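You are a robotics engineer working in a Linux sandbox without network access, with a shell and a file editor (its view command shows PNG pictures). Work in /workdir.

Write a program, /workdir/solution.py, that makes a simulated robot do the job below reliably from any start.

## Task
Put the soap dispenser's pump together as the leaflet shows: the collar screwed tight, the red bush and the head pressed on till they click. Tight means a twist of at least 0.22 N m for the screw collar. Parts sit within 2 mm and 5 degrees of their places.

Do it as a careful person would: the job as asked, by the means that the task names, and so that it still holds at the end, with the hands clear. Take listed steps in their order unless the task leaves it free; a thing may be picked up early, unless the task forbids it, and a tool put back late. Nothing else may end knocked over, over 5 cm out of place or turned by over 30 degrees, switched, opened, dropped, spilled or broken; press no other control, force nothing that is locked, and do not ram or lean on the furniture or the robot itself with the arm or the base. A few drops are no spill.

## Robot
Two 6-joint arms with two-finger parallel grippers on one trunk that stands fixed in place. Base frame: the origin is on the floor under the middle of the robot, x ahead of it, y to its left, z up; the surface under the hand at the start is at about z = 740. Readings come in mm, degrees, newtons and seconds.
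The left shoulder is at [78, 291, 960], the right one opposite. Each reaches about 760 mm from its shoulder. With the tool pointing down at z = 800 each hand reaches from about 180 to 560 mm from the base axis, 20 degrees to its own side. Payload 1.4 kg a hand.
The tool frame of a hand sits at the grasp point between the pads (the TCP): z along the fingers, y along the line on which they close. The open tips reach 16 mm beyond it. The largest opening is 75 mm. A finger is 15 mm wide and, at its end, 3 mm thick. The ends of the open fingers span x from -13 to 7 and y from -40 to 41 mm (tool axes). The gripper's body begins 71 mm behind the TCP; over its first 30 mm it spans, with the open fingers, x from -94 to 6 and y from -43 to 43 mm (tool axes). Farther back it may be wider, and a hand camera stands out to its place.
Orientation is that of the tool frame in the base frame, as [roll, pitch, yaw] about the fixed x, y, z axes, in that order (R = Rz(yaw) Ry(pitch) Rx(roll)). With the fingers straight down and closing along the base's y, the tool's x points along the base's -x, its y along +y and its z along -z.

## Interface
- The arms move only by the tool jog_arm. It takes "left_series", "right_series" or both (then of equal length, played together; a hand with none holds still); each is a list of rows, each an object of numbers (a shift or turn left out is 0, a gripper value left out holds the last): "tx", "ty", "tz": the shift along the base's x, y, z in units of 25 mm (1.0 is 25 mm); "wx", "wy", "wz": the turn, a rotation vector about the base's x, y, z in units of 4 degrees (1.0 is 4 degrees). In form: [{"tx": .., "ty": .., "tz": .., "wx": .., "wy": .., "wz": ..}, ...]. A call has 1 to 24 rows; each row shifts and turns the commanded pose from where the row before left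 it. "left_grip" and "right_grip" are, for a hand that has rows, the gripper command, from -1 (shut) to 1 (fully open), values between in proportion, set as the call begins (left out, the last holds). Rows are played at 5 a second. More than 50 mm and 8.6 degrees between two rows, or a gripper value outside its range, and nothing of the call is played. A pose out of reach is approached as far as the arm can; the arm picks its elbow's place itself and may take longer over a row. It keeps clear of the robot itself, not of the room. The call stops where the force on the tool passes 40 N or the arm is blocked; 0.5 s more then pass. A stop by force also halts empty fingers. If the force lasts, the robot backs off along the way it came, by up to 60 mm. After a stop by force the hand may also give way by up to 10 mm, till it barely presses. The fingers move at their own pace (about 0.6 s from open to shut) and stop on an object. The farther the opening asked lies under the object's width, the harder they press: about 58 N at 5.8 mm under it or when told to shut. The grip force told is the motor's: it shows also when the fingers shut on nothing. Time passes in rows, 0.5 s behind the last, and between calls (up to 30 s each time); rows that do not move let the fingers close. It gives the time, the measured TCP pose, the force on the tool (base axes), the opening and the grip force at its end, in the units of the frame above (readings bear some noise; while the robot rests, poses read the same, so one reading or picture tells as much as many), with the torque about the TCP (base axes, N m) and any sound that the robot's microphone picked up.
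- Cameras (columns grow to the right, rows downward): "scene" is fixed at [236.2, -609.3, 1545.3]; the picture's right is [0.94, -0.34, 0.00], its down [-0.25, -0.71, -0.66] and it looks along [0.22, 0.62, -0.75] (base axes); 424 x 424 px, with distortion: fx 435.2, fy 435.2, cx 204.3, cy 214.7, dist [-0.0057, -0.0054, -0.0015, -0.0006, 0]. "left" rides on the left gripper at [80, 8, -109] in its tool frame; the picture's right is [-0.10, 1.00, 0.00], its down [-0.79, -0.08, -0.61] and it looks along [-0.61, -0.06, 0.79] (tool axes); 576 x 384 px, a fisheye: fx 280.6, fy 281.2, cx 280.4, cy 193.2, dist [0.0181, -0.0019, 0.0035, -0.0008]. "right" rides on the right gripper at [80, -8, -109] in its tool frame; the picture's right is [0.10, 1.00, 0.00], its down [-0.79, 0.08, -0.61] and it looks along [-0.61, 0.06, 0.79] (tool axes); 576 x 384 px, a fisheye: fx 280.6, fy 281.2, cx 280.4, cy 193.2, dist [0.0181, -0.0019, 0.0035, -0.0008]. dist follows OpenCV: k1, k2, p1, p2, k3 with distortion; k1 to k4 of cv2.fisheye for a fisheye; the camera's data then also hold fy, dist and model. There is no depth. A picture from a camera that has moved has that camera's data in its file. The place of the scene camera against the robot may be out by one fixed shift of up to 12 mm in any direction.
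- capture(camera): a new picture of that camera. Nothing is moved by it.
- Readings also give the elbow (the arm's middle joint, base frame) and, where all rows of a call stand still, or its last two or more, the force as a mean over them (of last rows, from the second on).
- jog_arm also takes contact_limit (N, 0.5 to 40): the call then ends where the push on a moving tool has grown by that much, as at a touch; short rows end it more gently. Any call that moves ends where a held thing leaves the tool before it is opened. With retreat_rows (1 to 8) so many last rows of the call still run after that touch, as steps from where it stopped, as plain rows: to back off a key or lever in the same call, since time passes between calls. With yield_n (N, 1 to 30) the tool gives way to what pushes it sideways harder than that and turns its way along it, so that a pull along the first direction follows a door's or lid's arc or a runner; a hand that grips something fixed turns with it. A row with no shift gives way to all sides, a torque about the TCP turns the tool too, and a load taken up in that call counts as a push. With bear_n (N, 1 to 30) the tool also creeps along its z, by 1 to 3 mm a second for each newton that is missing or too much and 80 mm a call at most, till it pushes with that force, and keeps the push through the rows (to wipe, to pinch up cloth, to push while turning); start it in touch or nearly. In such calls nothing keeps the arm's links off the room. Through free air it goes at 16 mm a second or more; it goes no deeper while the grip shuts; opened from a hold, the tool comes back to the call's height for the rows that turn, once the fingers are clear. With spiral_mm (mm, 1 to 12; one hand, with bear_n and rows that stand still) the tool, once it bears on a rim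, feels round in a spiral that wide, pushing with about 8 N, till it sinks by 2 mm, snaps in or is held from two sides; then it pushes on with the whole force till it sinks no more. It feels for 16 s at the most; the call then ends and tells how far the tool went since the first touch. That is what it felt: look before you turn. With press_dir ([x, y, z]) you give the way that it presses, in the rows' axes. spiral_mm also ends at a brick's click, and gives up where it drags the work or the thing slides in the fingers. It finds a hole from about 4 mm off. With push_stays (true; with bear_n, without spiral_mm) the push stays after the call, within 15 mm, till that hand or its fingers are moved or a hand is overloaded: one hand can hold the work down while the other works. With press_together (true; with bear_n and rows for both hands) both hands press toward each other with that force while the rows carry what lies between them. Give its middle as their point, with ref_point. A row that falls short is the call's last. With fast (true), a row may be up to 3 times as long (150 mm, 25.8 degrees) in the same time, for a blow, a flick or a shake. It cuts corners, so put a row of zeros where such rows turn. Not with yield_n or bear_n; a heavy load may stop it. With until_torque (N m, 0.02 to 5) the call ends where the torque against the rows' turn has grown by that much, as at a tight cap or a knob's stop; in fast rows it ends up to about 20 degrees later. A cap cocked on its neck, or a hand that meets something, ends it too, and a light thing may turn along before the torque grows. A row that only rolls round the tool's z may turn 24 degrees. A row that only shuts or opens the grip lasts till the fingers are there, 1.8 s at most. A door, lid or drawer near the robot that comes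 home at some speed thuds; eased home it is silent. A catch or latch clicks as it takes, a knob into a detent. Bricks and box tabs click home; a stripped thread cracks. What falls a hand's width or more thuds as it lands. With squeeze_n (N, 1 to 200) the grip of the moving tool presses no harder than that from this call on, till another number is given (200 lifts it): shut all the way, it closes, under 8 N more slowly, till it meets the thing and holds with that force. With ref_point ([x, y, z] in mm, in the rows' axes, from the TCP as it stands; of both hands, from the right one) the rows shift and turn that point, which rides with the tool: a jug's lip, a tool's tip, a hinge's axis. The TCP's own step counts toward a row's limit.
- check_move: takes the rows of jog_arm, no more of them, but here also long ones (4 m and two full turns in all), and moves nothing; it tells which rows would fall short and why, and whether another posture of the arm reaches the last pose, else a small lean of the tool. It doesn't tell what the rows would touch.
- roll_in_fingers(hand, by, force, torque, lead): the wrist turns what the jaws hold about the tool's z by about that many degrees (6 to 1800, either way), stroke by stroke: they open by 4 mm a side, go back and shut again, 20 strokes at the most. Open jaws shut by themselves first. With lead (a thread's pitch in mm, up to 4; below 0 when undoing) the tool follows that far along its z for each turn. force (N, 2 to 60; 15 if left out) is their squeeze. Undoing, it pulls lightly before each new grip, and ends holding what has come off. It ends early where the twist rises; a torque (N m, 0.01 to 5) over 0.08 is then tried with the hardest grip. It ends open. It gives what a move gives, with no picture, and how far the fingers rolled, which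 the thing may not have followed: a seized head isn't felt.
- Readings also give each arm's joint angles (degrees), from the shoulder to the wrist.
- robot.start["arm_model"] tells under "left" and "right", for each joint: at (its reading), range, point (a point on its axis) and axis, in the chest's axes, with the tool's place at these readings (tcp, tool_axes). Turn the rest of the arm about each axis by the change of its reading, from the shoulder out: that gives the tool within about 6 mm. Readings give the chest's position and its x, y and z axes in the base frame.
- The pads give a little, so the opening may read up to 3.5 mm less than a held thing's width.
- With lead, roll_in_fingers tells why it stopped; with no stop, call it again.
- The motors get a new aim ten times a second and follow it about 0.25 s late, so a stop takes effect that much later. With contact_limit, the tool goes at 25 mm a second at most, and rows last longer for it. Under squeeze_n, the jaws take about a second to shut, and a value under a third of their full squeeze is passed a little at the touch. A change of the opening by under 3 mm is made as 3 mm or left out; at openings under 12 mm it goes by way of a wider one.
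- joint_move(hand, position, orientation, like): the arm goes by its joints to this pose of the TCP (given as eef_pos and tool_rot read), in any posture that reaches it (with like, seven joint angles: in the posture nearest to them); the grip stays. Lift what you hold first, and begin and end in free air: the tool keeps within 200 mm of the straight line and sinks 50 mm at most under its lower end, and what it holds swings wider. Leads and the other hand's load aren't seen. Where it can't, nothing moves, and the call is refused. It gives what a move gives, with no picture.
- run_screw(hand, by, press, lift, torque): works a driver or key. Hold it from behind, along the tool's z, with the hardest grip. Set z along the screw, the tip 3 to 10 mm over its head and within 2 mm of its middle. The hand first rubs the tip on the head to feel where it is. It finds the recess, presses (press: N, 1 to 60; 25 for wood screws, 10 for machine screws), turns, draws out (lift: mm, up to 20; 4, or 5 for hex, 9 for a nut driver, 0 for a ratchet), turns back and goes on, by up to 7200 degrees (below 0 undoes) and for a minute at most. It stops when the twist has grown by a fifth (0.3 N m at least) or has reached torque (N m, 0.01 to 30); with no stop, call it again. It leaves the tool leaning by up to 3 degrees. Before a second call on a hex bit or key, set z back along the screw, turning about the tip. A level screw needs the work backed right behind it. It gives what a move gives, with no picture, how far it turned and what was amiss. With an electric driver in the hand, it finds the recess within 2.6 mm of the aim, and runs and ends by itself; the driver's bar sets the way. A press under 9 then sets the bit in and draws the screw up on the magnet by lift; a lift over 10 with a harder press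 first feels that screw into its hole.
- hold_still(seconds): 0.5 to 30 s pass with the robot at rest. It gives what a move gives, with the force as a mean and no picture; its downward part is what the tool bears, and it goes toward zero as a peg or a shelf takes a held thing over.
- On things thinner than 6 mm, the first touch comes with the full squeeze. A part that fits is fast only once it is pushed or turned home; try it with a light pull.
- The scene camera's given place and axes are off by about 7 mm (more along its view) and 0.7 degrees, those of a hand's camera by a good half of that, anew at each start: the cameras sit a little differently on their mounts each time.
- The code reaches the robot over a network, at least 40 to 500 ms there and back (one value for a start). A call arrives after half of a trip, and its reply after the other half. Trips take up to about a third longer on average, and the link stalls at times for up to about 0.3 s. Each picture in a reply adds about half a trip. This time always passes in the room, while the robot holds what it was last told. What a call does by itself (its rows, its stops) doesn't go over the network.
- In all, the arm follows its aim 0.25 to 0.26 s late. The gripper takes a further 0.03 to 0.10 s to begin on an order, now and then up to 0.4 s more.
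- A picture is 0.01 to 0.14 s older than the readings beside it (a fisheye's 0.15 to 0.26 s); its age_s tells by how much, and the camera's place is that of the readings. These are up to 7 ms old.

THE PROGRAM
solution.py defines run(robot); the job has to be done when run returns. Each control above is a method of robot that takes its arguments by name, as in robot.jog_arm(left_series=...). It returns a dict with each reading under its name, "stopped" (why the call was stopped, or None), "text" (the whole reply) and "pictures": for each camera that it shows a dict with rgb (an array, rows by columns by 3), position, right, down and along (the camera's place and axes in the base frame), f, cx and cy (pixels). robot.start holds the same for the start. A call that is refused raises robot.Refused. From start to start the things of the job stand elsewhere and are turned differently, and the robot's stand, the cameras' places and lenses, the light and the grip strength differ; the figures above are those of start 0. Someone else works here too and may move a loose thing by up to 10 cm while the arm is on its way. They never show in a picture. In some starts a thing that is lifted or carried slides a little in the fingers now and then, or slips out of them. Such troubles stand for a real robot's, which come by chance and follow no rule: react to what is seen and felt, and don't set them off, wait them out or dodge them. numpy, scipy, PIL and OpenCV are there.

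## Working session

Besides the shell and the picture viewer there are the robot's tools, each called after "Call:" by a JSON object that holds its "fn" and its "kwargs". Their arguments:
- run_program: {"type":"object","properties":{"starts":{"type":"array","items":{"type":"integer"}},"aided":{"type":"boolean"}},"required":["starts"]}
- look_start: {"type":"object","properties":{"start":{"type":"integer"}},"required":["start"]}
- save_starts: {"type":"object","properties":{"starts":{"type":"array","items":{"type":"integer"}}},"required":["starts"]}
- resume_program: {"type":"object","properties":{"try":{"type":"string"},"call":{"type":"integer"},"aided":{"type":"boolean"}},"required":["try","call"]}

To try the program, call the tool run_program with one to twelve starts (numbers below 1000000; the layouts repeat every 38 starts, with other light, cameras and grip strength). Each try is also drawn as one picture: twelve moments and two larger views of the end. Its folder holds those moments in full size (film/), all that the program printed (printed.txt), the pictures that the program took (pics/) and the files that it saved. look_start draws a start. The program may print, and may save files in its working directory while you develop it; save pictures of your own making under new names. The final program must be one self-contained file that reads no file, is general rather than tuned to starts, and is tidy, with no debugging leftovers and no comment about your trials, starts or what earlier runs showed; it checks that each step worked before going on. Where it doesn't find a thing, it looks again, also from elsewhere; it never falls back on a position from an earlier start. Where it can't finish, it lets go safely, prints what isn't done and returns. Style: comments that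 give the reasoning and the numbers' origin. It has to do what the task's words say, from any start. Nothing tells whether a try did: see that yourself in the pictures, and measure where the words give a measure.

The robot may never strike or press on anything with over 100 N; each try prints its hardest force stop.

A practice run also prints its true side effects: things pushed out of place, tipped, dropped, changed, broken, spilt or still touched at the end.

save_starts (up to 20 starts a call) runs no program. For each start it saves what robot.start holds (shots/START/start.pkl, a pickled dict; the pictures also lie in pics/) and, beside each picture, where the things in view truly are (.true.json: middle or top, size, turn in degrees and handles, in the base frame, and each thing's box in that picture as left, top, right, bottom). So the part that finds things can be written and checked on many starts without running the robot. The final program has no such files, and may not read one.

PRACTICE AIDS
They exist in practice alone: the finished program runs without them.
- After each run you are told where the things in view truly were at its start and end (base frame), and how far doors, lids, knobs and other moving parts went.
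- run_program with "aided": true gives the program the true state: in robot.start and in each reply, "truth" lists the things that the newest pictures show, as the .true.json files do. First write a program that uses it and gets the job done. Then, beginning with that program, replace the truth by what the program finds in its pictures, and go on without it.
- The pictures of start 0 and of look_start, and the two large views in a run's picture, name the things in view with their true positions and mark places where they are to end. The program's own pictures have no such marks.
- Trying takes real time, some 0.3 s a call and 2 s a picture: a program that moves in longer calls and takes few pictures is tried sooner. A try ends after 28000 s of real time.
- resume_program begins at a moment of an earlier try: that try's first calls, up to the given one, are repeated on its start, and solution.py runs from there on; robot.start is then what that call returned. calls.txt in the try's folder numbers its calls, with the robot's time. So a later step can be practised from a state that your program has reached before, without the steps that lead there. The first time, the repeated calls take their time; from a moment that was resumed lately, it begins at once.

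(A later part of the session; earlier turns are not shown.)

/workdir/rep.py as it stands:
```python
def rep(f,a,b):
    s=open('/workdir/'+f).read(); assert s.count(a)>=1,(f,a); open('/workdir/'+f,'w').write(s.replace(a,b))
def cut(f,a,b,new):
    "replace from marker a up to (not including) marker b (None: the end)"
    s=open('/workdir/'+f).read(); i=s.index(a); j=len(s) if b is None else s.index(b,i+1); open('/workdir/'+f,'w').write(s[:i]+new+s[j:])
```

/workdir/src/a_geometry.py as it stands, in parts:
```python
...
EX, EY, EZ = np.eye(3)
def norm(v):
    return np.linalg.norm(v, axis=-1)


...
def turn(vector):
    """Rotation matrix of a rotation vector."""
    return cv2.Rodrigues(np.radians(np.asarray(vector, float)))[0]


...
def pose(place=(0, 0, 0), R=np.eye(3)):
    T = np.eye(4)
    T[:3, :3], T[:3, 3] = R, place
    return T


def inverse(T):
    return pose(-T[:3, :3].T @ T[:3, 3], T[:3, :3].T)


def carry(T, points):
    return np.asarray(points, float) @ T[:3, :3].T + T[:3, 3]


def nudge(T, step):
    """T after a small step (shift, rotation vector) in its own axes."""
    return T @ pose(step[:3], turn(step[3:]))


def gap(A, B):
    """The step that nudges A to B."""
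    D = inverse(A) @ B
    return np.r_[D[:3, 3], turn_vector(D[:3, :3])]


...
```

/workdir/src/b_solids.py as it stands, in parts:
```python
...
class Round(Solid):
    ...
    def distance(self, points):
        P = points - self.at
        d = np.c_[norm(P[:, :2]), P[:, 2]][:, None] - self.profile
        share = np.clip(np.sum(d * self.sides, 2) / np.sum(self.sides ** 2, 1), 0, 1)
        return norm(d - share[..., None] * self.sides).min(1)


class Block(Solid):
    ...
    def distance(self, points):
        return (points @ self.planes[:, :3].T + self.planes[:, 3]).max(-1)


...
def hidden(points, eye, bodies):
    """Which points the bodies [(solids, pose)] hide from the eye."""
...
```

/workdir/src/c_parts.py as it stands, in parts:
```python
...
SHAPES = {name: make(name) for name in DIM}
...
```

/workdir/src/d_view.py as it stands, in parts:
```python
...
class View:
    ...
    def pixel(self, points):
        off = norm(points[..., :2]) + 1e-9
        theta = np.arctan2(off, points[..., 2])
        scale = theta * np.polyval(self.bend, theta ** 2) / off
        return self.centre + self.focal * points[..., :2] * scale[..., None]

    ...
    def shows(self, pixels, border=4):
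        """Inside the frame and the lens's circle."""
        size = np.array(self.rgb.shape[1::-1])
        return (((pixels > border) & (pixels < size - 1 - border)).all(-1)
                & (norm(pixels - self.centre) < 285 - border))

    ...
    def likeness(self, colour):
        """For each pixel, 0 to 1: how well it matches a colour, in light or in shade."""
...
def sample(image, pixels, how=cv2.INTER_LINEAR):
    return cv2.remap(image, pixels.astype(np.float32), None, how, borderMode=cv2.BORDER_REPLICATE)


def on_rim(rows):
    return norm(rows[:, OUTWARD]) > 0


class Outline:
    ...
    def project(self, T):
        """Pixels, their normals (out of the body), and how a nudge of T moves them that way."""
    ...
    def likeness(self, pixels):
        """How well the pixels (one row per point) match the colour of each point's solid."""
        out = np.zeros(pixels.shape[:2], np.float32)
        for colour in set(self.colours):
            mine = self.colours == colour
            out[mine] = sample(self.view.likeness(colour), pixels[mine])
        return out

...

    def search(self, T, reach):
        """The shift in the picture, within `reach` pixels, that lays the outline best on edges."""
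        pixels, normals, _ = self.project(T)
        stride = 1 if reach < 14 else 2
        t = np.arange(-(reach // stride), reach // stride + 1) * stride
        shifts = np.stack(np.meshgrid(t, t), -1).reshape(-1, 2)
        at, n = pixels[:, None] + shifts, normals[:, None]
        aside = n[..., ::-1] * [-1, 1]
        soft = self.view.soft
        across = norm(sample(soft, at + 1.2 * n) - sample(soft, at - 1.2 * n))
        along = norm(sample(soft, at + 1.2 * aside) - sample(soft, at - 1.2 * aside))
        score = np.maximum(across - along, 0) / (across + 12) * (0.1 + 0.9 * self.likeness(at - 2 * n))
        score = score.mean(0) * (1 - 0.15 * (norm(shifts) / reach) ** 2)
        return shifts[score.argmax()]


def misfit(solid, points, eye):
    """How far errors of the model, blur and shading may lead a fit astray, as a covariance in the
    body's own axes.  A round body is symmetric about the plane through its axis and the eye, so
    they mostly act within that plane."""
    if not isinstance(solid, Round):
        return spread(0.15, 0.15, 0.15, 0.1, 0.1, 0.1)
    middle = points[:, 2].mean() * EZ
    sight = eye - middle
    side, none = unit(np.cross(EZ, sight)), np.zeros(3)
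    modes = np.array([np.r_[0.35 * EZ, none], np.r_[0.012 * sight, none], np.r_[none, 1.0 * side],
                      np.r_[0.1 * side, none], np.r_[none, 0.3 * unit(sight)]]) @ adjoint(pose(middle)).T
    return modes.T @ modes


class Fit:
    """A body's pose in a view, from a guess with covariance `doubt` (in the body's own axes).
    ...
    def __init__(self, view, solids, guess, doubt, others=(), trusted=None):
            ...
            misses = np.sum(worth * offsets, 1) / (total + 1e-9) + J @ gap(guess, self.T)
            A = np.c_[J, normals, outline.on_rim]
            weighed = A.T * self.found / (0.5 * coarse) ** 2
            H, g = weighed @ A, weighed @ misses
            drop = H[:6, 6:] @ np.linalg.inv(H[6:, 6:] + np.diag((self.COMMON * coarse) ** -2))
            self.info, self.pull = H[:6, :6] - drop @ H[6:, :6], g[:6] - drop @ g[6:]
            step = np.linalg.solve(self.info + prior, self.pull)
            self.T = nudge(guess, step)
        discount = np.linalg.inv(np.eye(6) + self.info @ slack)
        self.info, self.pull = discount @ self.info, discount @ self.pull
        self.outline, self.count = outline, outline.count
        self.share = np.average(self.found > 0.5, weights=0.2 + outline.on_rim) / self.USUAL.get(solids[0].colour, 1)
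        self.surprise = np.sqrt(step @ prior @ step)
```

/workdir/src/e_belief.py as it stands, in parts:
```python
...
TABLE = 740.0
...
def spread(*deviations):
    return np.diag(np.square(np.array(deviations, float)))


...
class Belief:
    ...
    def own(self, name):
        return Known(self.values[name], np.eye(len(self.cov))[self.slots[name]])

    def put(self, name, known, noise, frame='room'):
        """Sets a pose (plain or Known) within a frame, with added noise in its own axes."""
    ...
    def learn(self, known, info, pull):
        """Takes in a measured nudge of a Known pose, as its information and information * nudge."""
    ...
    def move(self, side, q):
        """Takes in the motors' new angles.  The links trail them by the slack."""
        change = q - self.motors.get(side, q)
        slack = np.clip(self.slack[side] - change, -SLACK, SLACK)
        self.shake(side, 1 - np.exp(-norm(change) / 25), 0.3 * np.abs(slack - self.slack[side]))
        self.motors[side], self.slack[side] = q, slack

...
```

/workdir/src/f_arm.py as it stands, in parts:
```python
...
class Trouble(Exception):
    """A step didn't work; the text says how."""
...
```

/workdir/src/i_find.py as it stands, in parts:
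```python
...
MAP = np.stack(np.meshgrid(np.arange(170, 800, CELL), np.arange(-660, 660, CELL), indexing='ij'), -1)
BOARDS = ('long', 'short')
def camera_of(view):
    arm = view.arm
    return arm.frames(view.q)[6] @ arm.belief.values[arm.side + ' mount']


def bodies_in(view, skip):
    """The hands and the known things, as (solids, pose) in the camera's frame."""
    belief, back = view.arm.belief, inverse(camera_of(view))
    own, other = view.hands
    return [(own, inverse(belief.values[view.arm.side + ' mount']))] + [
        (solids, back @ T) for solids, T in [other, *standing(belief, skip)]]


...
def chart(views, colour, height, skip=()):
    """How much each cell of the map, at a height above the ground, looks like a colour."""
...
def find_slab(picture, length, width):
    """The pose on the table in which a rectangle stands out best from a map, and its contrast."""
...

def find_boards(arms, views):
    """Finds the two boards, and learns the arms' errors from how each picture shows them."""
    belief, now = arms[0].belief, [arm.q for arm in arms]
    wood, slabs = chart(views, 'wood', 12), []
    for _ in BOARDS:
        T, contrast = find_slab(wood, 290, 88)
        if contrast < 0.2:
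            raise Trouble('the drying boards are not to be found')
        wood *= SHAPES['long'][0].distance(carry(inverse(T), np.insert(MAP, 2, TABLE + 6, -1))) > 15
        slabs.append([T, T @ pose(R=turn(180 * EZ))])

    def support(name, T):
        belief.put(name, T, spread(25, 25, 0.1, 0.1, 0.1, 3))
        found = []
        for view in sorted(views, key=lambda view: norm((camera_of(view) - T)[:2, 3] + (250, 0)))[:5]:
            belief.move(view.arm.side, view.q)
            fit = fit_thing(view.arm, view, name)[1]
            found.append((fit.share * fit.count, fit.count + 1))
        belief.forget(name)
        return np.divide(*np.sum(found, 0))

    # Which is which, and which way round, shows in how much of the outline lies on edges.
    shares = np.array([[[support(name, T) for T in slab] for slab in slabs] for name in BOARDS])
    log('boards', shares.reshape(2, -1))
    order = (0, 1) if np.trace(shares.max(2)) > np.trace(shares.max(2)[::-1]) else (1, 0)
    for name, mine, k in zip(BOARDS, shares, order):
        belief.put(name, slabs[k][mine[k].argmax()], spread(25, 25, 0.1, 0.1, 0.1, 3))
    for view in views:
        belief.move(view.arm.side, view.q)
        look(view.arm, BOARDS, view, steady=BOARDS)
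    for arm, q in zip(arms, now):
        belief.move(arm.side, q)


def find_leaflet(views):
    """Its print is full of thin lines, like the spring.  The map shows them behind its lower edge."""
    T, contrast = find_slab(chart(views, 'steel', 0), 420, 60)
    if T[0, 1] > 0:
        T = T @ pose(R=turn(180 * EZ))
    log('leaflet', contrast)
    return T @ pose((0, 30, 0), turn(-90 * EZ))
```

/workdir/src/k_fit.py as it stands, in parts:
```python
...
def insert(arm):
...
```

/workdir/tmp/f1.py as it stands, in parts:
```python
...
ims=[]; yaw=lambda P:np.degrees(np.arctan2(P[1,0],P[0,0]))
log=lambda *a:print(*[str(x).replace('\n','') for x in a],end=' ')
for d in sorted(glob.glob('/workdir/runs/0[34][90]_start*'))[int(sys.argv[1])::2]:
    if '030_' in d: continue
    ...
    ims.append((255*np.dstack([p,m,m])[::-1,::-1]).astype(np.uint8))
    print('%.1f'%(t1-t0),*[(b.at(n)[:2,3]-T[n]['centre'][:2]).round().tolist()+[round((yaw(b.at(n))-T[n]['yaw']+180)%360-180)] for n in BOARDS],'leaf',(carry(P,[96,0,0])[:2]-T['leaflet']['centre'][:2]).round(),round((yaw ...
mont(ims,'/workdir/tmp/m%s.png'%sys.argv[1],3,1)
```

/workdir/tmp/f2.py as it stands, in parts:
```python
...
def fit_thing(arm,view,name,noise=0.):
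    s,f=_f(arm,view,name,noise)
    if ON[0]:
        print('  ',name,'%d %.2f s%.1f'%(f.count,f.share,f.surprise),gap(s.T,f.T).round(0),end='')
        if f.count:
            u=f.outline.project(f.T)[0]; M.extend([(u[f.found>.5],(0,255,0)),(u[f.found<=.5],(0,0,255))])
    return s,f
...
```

View /workdir/tmp/m.png

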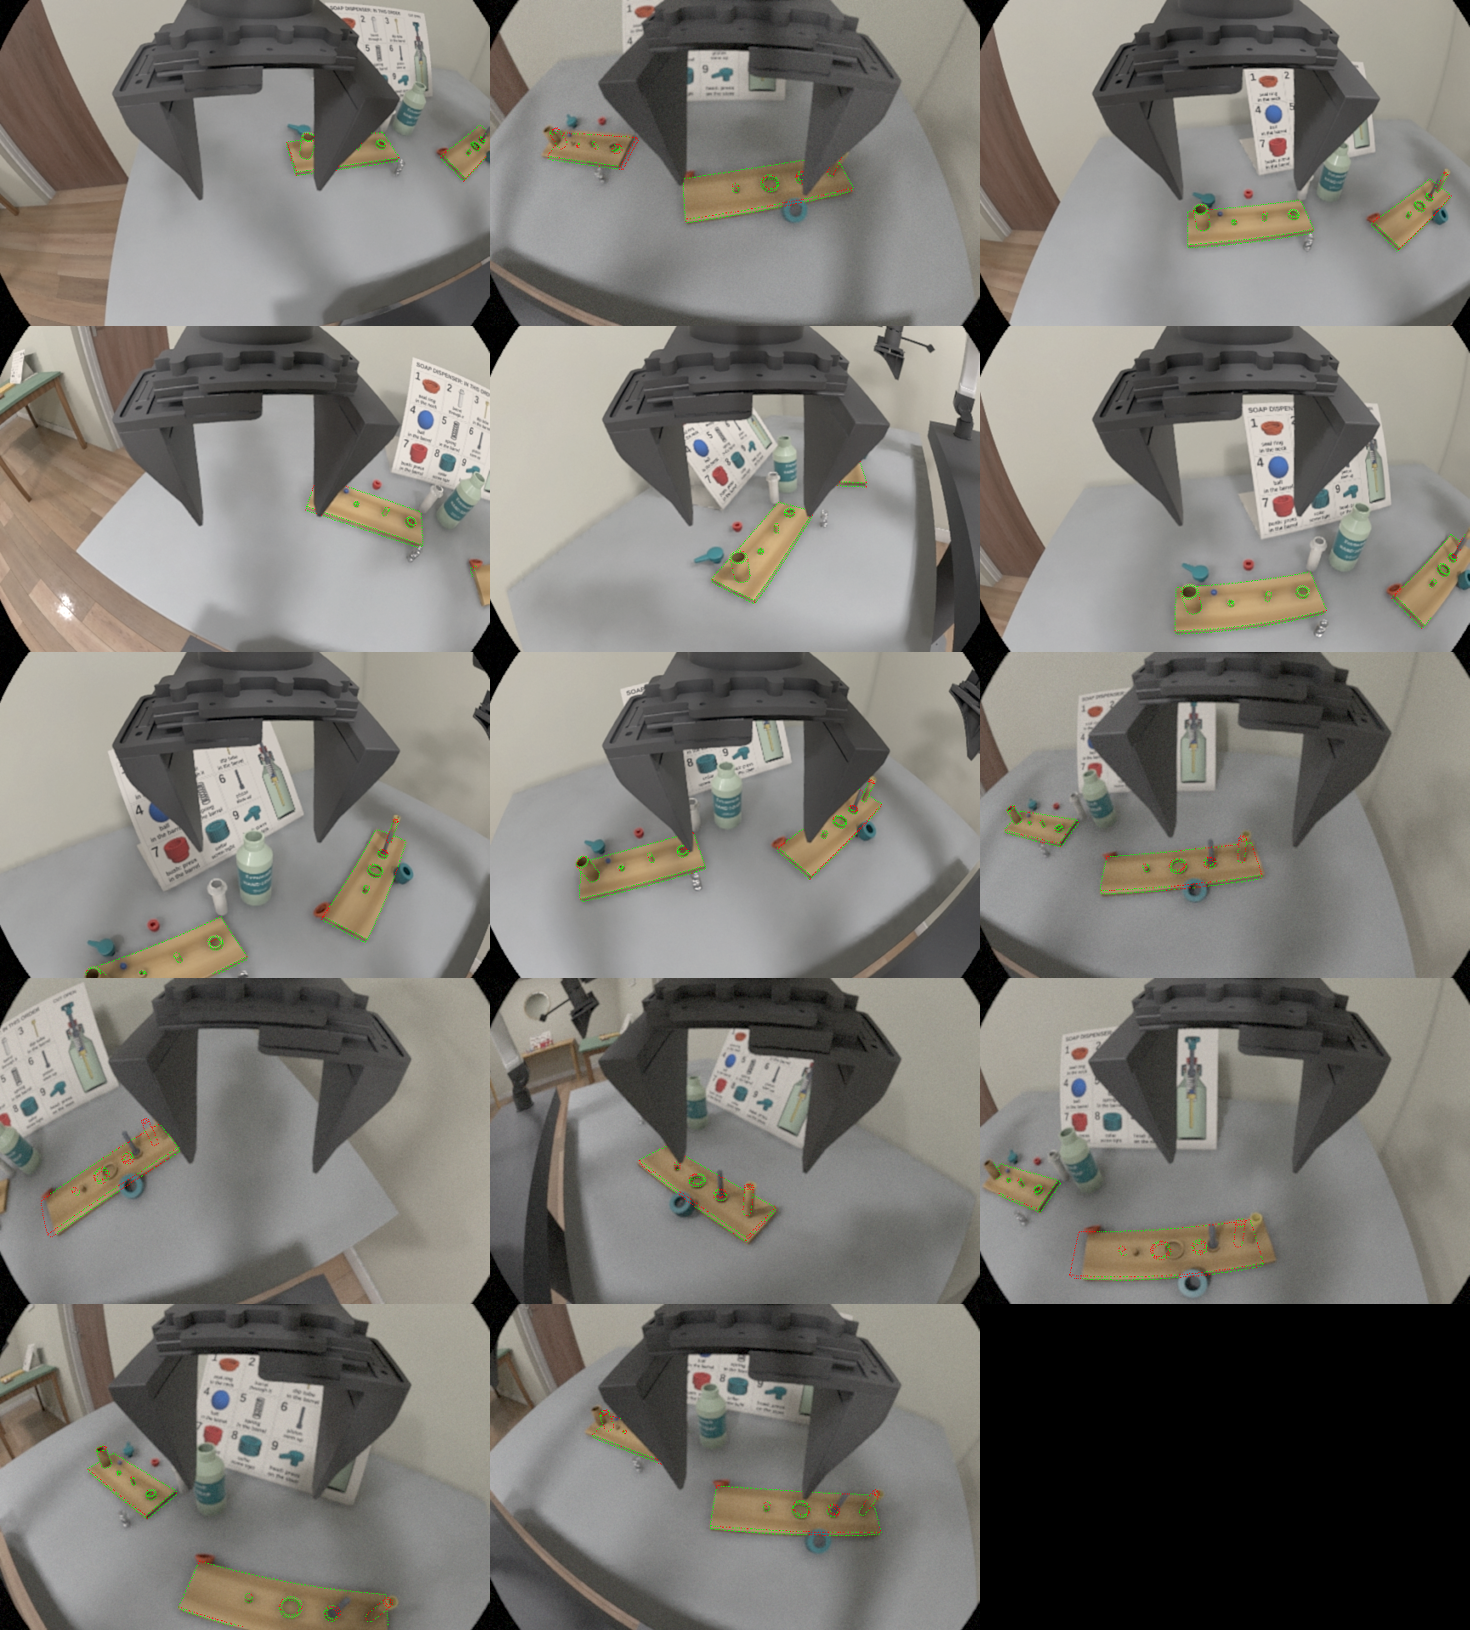

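```bash
cd /workdir && python3 - <<'E'
from rep import *
rep('src/d_view.py','''        discount = np.linalg.inv(np.eye(6) + self.info @ slack)
        self.info, self.pull = discount @ self.info, discount @ self.pull
''','''        self.info, self.pull = self.discounted(slack)
''')
open('src/d_view.py','a').write('''
    def discounted(self, slack):
        """`info` and `pull` if the measurement bears a further error of covariance `slack`."""
        discount = np.linalg.inv(np.eye(6) + self.info @ slack)
        return discount @ self.info, discount @ self.pull
''')
cut('src/d_view.py','    def search(self, T, reach):','def misfit','''    def match(self, pixels, normals, shifts):
        """For each shift in the picture, how well the outline then lies on edges of its colour."""
        at, n = pixels[:, None] + shifts, normals[:, None]
        aside = n[..., ::-1] * [-1, 1]
        soft = self.view.soft
        across = norm(sample(soft, at + 1.2 * n) - sample(soft, at - 1.2 * n))
        along = norm(sample(soft, at + 1.2 * aside) - sample(soft, at - 1.2 * aside))
        return (np.maximum(across - along, 0) / (across + 12) * (0.1 + 0.9 * self.likeness(at - 2 * n))).mean(0)

    def search(self, T, reach):
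        """The best shift within `reach` pixels."""
        stride = 1 if reach < 14 else 2
        shifts = square(np.arange(-(reach // stride), reach // stride + 1) * stride)
        score = self.match(*self.project(T)[:2], shifts) * (1 - 0.15 * (norm(shifts) / reach) ** 2)
        return shifts[score.argmax()]


''')
rep('src/d_view.py','def on_rim(rows):','''def square(steps):
    return np.stack(np.meshgrid(steps, steps, indexing='ij'), -1).reshape(-1, 2)


def on_rim(rows):''')
cut('src/i_find.py','def find_boards',None,'''def find_boards(arms, views):
    """Finds the two boards, and learns the arms' errors from how the pictures show them."""
    belief, now = arms[0].belief, [arm.q for arm in arms]
    wood, slabs = chart(views, 'wood', 12), []
    for _ in BOARDS:
        T, contrast = find_slab(wood, 290, 88)
        if contrast < 0.2:
            raise Trouble('the drying boards are not to be found')
        wood *= SHAPES['long'][0].distance(carry(inverse(T), np.insert(MAP, 2, TABLE + 6, -1))) > 15
        slabs.append(T)

    def support(name, T):
        belief.put(name, T, spread(25, 25, 0.1, 0.1, 0.1, 3) * isinstance(T, np.ndarray))
        found = []
        for view in nearest(views, belief.at(name)[:3, 3], 5):
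            belief.move(view.arm.side, view.q)
            fit = fit_thing(view.arm, view, name)[1]
            found.append((fit.share * fit.count, fit.count + 1))
        log('support', name, np.divide(*np.sum(found, 0)).round(2))
        return np.divide(*np.sum(found, 0))

    def calibrate(mm):
        # A fit that starts far off may lock on to wrong edges, so none is trusted much at first.
        slack = spread(*[mm] * 3, *[mm / 4] * 3)
        for view in views:
            belief.move(view.arm.side, view.q)
            for name in BOARDS:
                seen, fit = fit_thing(view.arm, view, name, slack)
                if fit.count > 60 and fit.share > 0.7 and fit.surprise < 4:
                    belief.learn(seen, *fit.discounted(slack))

    # Which board is which shows in its length, and which way round it lies in its pegs.
    belief.shapes.update({name: SHAPES[name][:1] for name in BOARDS})
    slabs = max(slabs, slabs[::-1], key=lambda order: sum(map(support, BOARDS, order)))
    for name, T in zip(BOARDS, slabs):
        belief.put(name, T, spread(25, 25, 0.1, 0.1, 0.1, 3))
    calibrate(9)
    calibrate(3)
    for name in BOARDS:
        belief.shapes[name], half = SHAPES[name], pose(R=turn(180 * EZ))
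        if support(name, belief.own(name)) > support(name, belief.own(name) @ half):
            belief.put(name, belief.own(name) @ half, 0)
    calibrate(0.5)
    for arm, q in zip(arms, now):
        belief.move(arm.side, q)


def nearest(views, point, count):
    """The views that show a point from the least distance."""
    rated = []
    for view in views:
        local = carry(inverse(camera_of(view)), [point])
        if view.shows(view.pixel(local), 15)[0] and not hidden(local, np.zeros(3), bodies_in(view, SHAPES))[0]:
            rated.append((norm(local[0]), view))
    return [view for _, view in sorted(rated, key=lambda pair: pair[0])[:count]]


def refine(views, name, T, doubt):
    """Fits a thing's pose to several views together.  Returns it, and the share of its outline
    that is then found.  Each camera's place counts as known to a millimetre or so."""
    slack, prior, guess = spread(1, 1, 1, 0.3, 0.3, 0.3), np.linalg.inv(doubt), T
    scenes = [(view, inverse(camera_of(view)), bodies_in(view, [name])) for view in views]
    for _ in range(3):
        fits = [Fit(view, SHAPES[name], back @ T, doubt + slack, bodies) for view, back, bodies in scenes]
        share = sum(fit.share * fit.count for fit in fits) / (sum(fit.count for fit in fits) + 10)
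        terms = [fit.discounted(slack) for fit in fits if fit.share > 0.45]
        if not terms:
            break
        info, pull = map(sum, zip(*terms))
        doubt = np.linalg.inv(info + prior)
        T = nudge(T, doubt @ (pull - prior @ gap(guess, T)))
    return T, share


def find_leaflet(views):
    """Its print is full of thin lines, like the spring.  The map shows them behind its lower edge."""
    T, contrast = find_slab(chart(views, 'steel', 0), 420, 60)
    T = T @ pose(R=turn((90 if T[0, 1] > 0 else -90) * EZ)) @ pose(-30 * EX)
    T, share = refine(nearest(views, T[:3, 3], 6), 'leaflet', T, spread(5, 25, 0.1, 0.1, 0.1, 2))
    log('leaflet', contrast, share)
    return T
''')
rep('tmp/f1.py',"print('%.1f'%(t1-t0),","print('%.1f %.1f'%(t1-t0,time.time()-t1),")
rep('tmp/f1.py',"log=lambda *a:print(*[str(x).replace('\\n','') for x in a],end=' ')","log=lambda *a:print(*['%.2f'%x for x in a if not isinstance(x,str)],end=' ')")
E
export OMP_NUM_THREADS=1; python3 tmp/f1.py 0 > tmp/o0 & python3 tmp/f1.py 1 > tmp/o1; wait; cat tmp/o0 tmp/o1
```

```text
9_start1 0.63 0.89 0.43 0.67 0.80 0.92 0.72 0.91 0.30 0.93 10.5 2.0 [-7.0, -3.0, 0] [-4.0, -3.0, 0] leaf [-4. -5.] -1
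_start11 0.82 0.75 0.57 0.50 0.83 0.91 0.72 0.88 0.30 0.94 9.3 2.1 [-1.0, 4.0, 0] [-3.0, 4.0, 0] leaf [1. 6.] 1
_start13 0.61 0.59 0.81 0.83 0.53 0.56 0.77 0.79 0.12 0.69 8.6 2.0 [-8.0, -35.0, -3] [12.0, -13.0, -3] leaf [ 39. -11.] 2
_start19 0.69 0.49 0.92 0.97 0.77 0.86 0.84 0.96 0.31 0.88 11.1 2.5 [-2.0, -2.0, 0] [-1.0, -0.0, 0] leaf [ 4. -6.] -2
_start22 0.67 0.66 0.45 0.73 0.75 0.82 0.78 0.96 0.23 0.79 11.2 2.3 [-1.0, -5.0, -1] [6.0, -6.0, -1] leaf [  3. -11.] -1
9_start6 0.90 0.78 0.26 0.53 0.81 0.88 0.78 0.93 0.31 0.93 11.8 2.7 [-3.0, -3.0, 0] [0.0, -2.0, 0] leaf [ 2. -4.] 0
0_start2 0.93 0.95 0.37 0.54 0.82 0.89 0.78 0.95 0.31 0.93 10.8 3.0 [-2.0, -4.0, 0] [-0.0, -3.0, 0] leaf [ 1. -6.] -1
_start29 0.95 0.84 0.60 0.54 0.80 0.88 0.72 0.87 0.31 0.91 11.3 2.2 [-1.0, 1.0, 0] [-0.0, 2.0, 0] leaf [1. 1.] -1
_start33 0.70 0.46 0.94 0.97 0.78 0.87 0.81 0.98 0.28 0.81 11.1 2.3 [-2.0, -4.0, 0] [1.0, -1.0, 0] leaf [ 5. -4.] -1
0_start5 0.86 0.82 0.47 0.72 0.76 0.87 0.74 0.81 0.23 0.63 11.7 2.6 [1.0, -0.0, 0] [0.0, -0.0, 0] leaf [ 2. 24.] -2
_start60 0.85 0.72 0.33 0.66 0.77 0.86 0.82 0.97 0.25 0.82 10.9 2.5 [0.0, -5.0, -1] [7.0, -5.0, -1] leaf [  5. -11.] -1
0_start9 0.53 0.54 0.79 0.88 0.73 0.83 0.75 0.91 0.26 0.63 10.6 2.7 [8.0, 0.0, 0] [6.0, 0.0, 0] leaf [1. 2.] -1
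9_start0 0.42 0.49 0.77 0.98 0.81 0.90 0.78 0.97 0.22 0.81 10.7 2.3 [2.0, 1.0, 0] [1.0, 2.0, 0] leaf [3. 1.] 0
_start10 0.44 0.62 0.89 0.92 0.72 0.84 0.78 0.95 0.33 0.90 10.9 2.5 [1.0, -3.0, 0] [2.0, -1.0, 0] leaf [ 6. -3.] -2
_start12 0.35 0.65 0.63 0.92 0.71 0.84 0.72 0.91 0.28 0.87 10.2 2.2 [-16.0, -2.0, -1] [-9.0, -3.0, -1] leaf [-13.  -4.] -1
_start14 0.46 0.65 0.94 0.86 0.79 0.89 0.83 0.97 0.29 0.81 10.6 2.6 [7.0, -5.0, 0] [10.0, -4.0, 0] leaf [11. -7.] -1
_start21 0.41 0.66 0.68 0.72 0.73 0.82 0.64 0.83 0.25 0.91 10.6 2.4 [-11.0, -0.0, 0] [-7.0, -1.0, 0] leaf [-6. -1.] -1
9_start3 0.66 0.59 0.86 0.97 0.75 0.82 0.81 0.96 0.32 0.82 12.0 2.3 [-4.0, 2.0, 0] [-5.0, 2.0, 0] leaf [3. 1.] -3
_start15 0.54 0.40 0.77 0.90 0.69 0.81 0.79 0.98 0.30 0.90 10.7 2.3 [1.0, -3.0, 0] [2.0, -2.0, 0] leaf [ 4. -3.] 0
_start26 0.59 0.58 0.87 0.84 0.74 0.86 0.76 0.90 0.31 0.96 10.8 2.1 [-4.0, -2.0, 0] [-4.0, -0.0, 0] leaf [ 2. -7.] -1
_start32 0.71 0.64 0.90 0.96 0.78 0.85 0.80 0.97 0.24 0.81 11.8 2.2 [-0.0, -0.0, 0] [0.0, 0.0, 0] leaf [ 3. -1.] 0
_start39 0.61 0.89 0.42 0.60 0.75 0.87 0.74 0.91 0.29 0.90 9.8 2.2 [-8.0, -5.0, 0] [-3.0, -5.0, -1] leaf [-4. -6.] -1
_start52 0.91 0.83 0.36 0.62 0.75 0.87 0.71 0.89 0.25 0.77 12.1 2.2 [5.0, -5.0, 0] [8.0, -4.0, 0] leaf [12. -5.] -1
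0_start7 0.42 0.79 0.86 0.96 0.77 0.84 0.80 0.96 0.29 0.86 11.5 2.5 [3.0, 5.0, 1] [-3.0, 7.0, 1] leaf [4. 9.] 1
```

```bash
cd /workdir; ls; ls src; wc -l src/*.py
```

```text
build.py
dev_hooks.py
dev_setup.py
exp1.py
exp10.py
exp2.py
exp3.py
exp4.py
exp5.py
exp6.py
exp7.py
exp8.py
exp9.py
lg.sh
ovm.py
pics
rep.py
runs
shots
solution.py
src
start0
tmp
tools_dev.py
tools_fake.py
tools_mont.py
tools_plot.py
tools_rec.py
tools_shape.py
tools_truth.py
v0.py
x0.py
zoom.py
a_geometry.py
b_solids.py
c_parts.py
d_view.py
e_belief.py
f_arm.py
g_room.py
h_eyes.py
i_find.py
j_hands.py
k_fit.py
l_screw.py
   82 src/a_geometry.py
  167 src/b_solids.py
   64 src/c_parts.py
  248 src/d_view.py
  198 src/e_belief.py
  186 src/f_arm.py
  164 src/g_room.py
  103 src/h_eyes.py
  162 src/i_find.py
  165 src/j_hands.py
  151 src/k_fit.py
  131 src/l_screw.py
 1821 total
```

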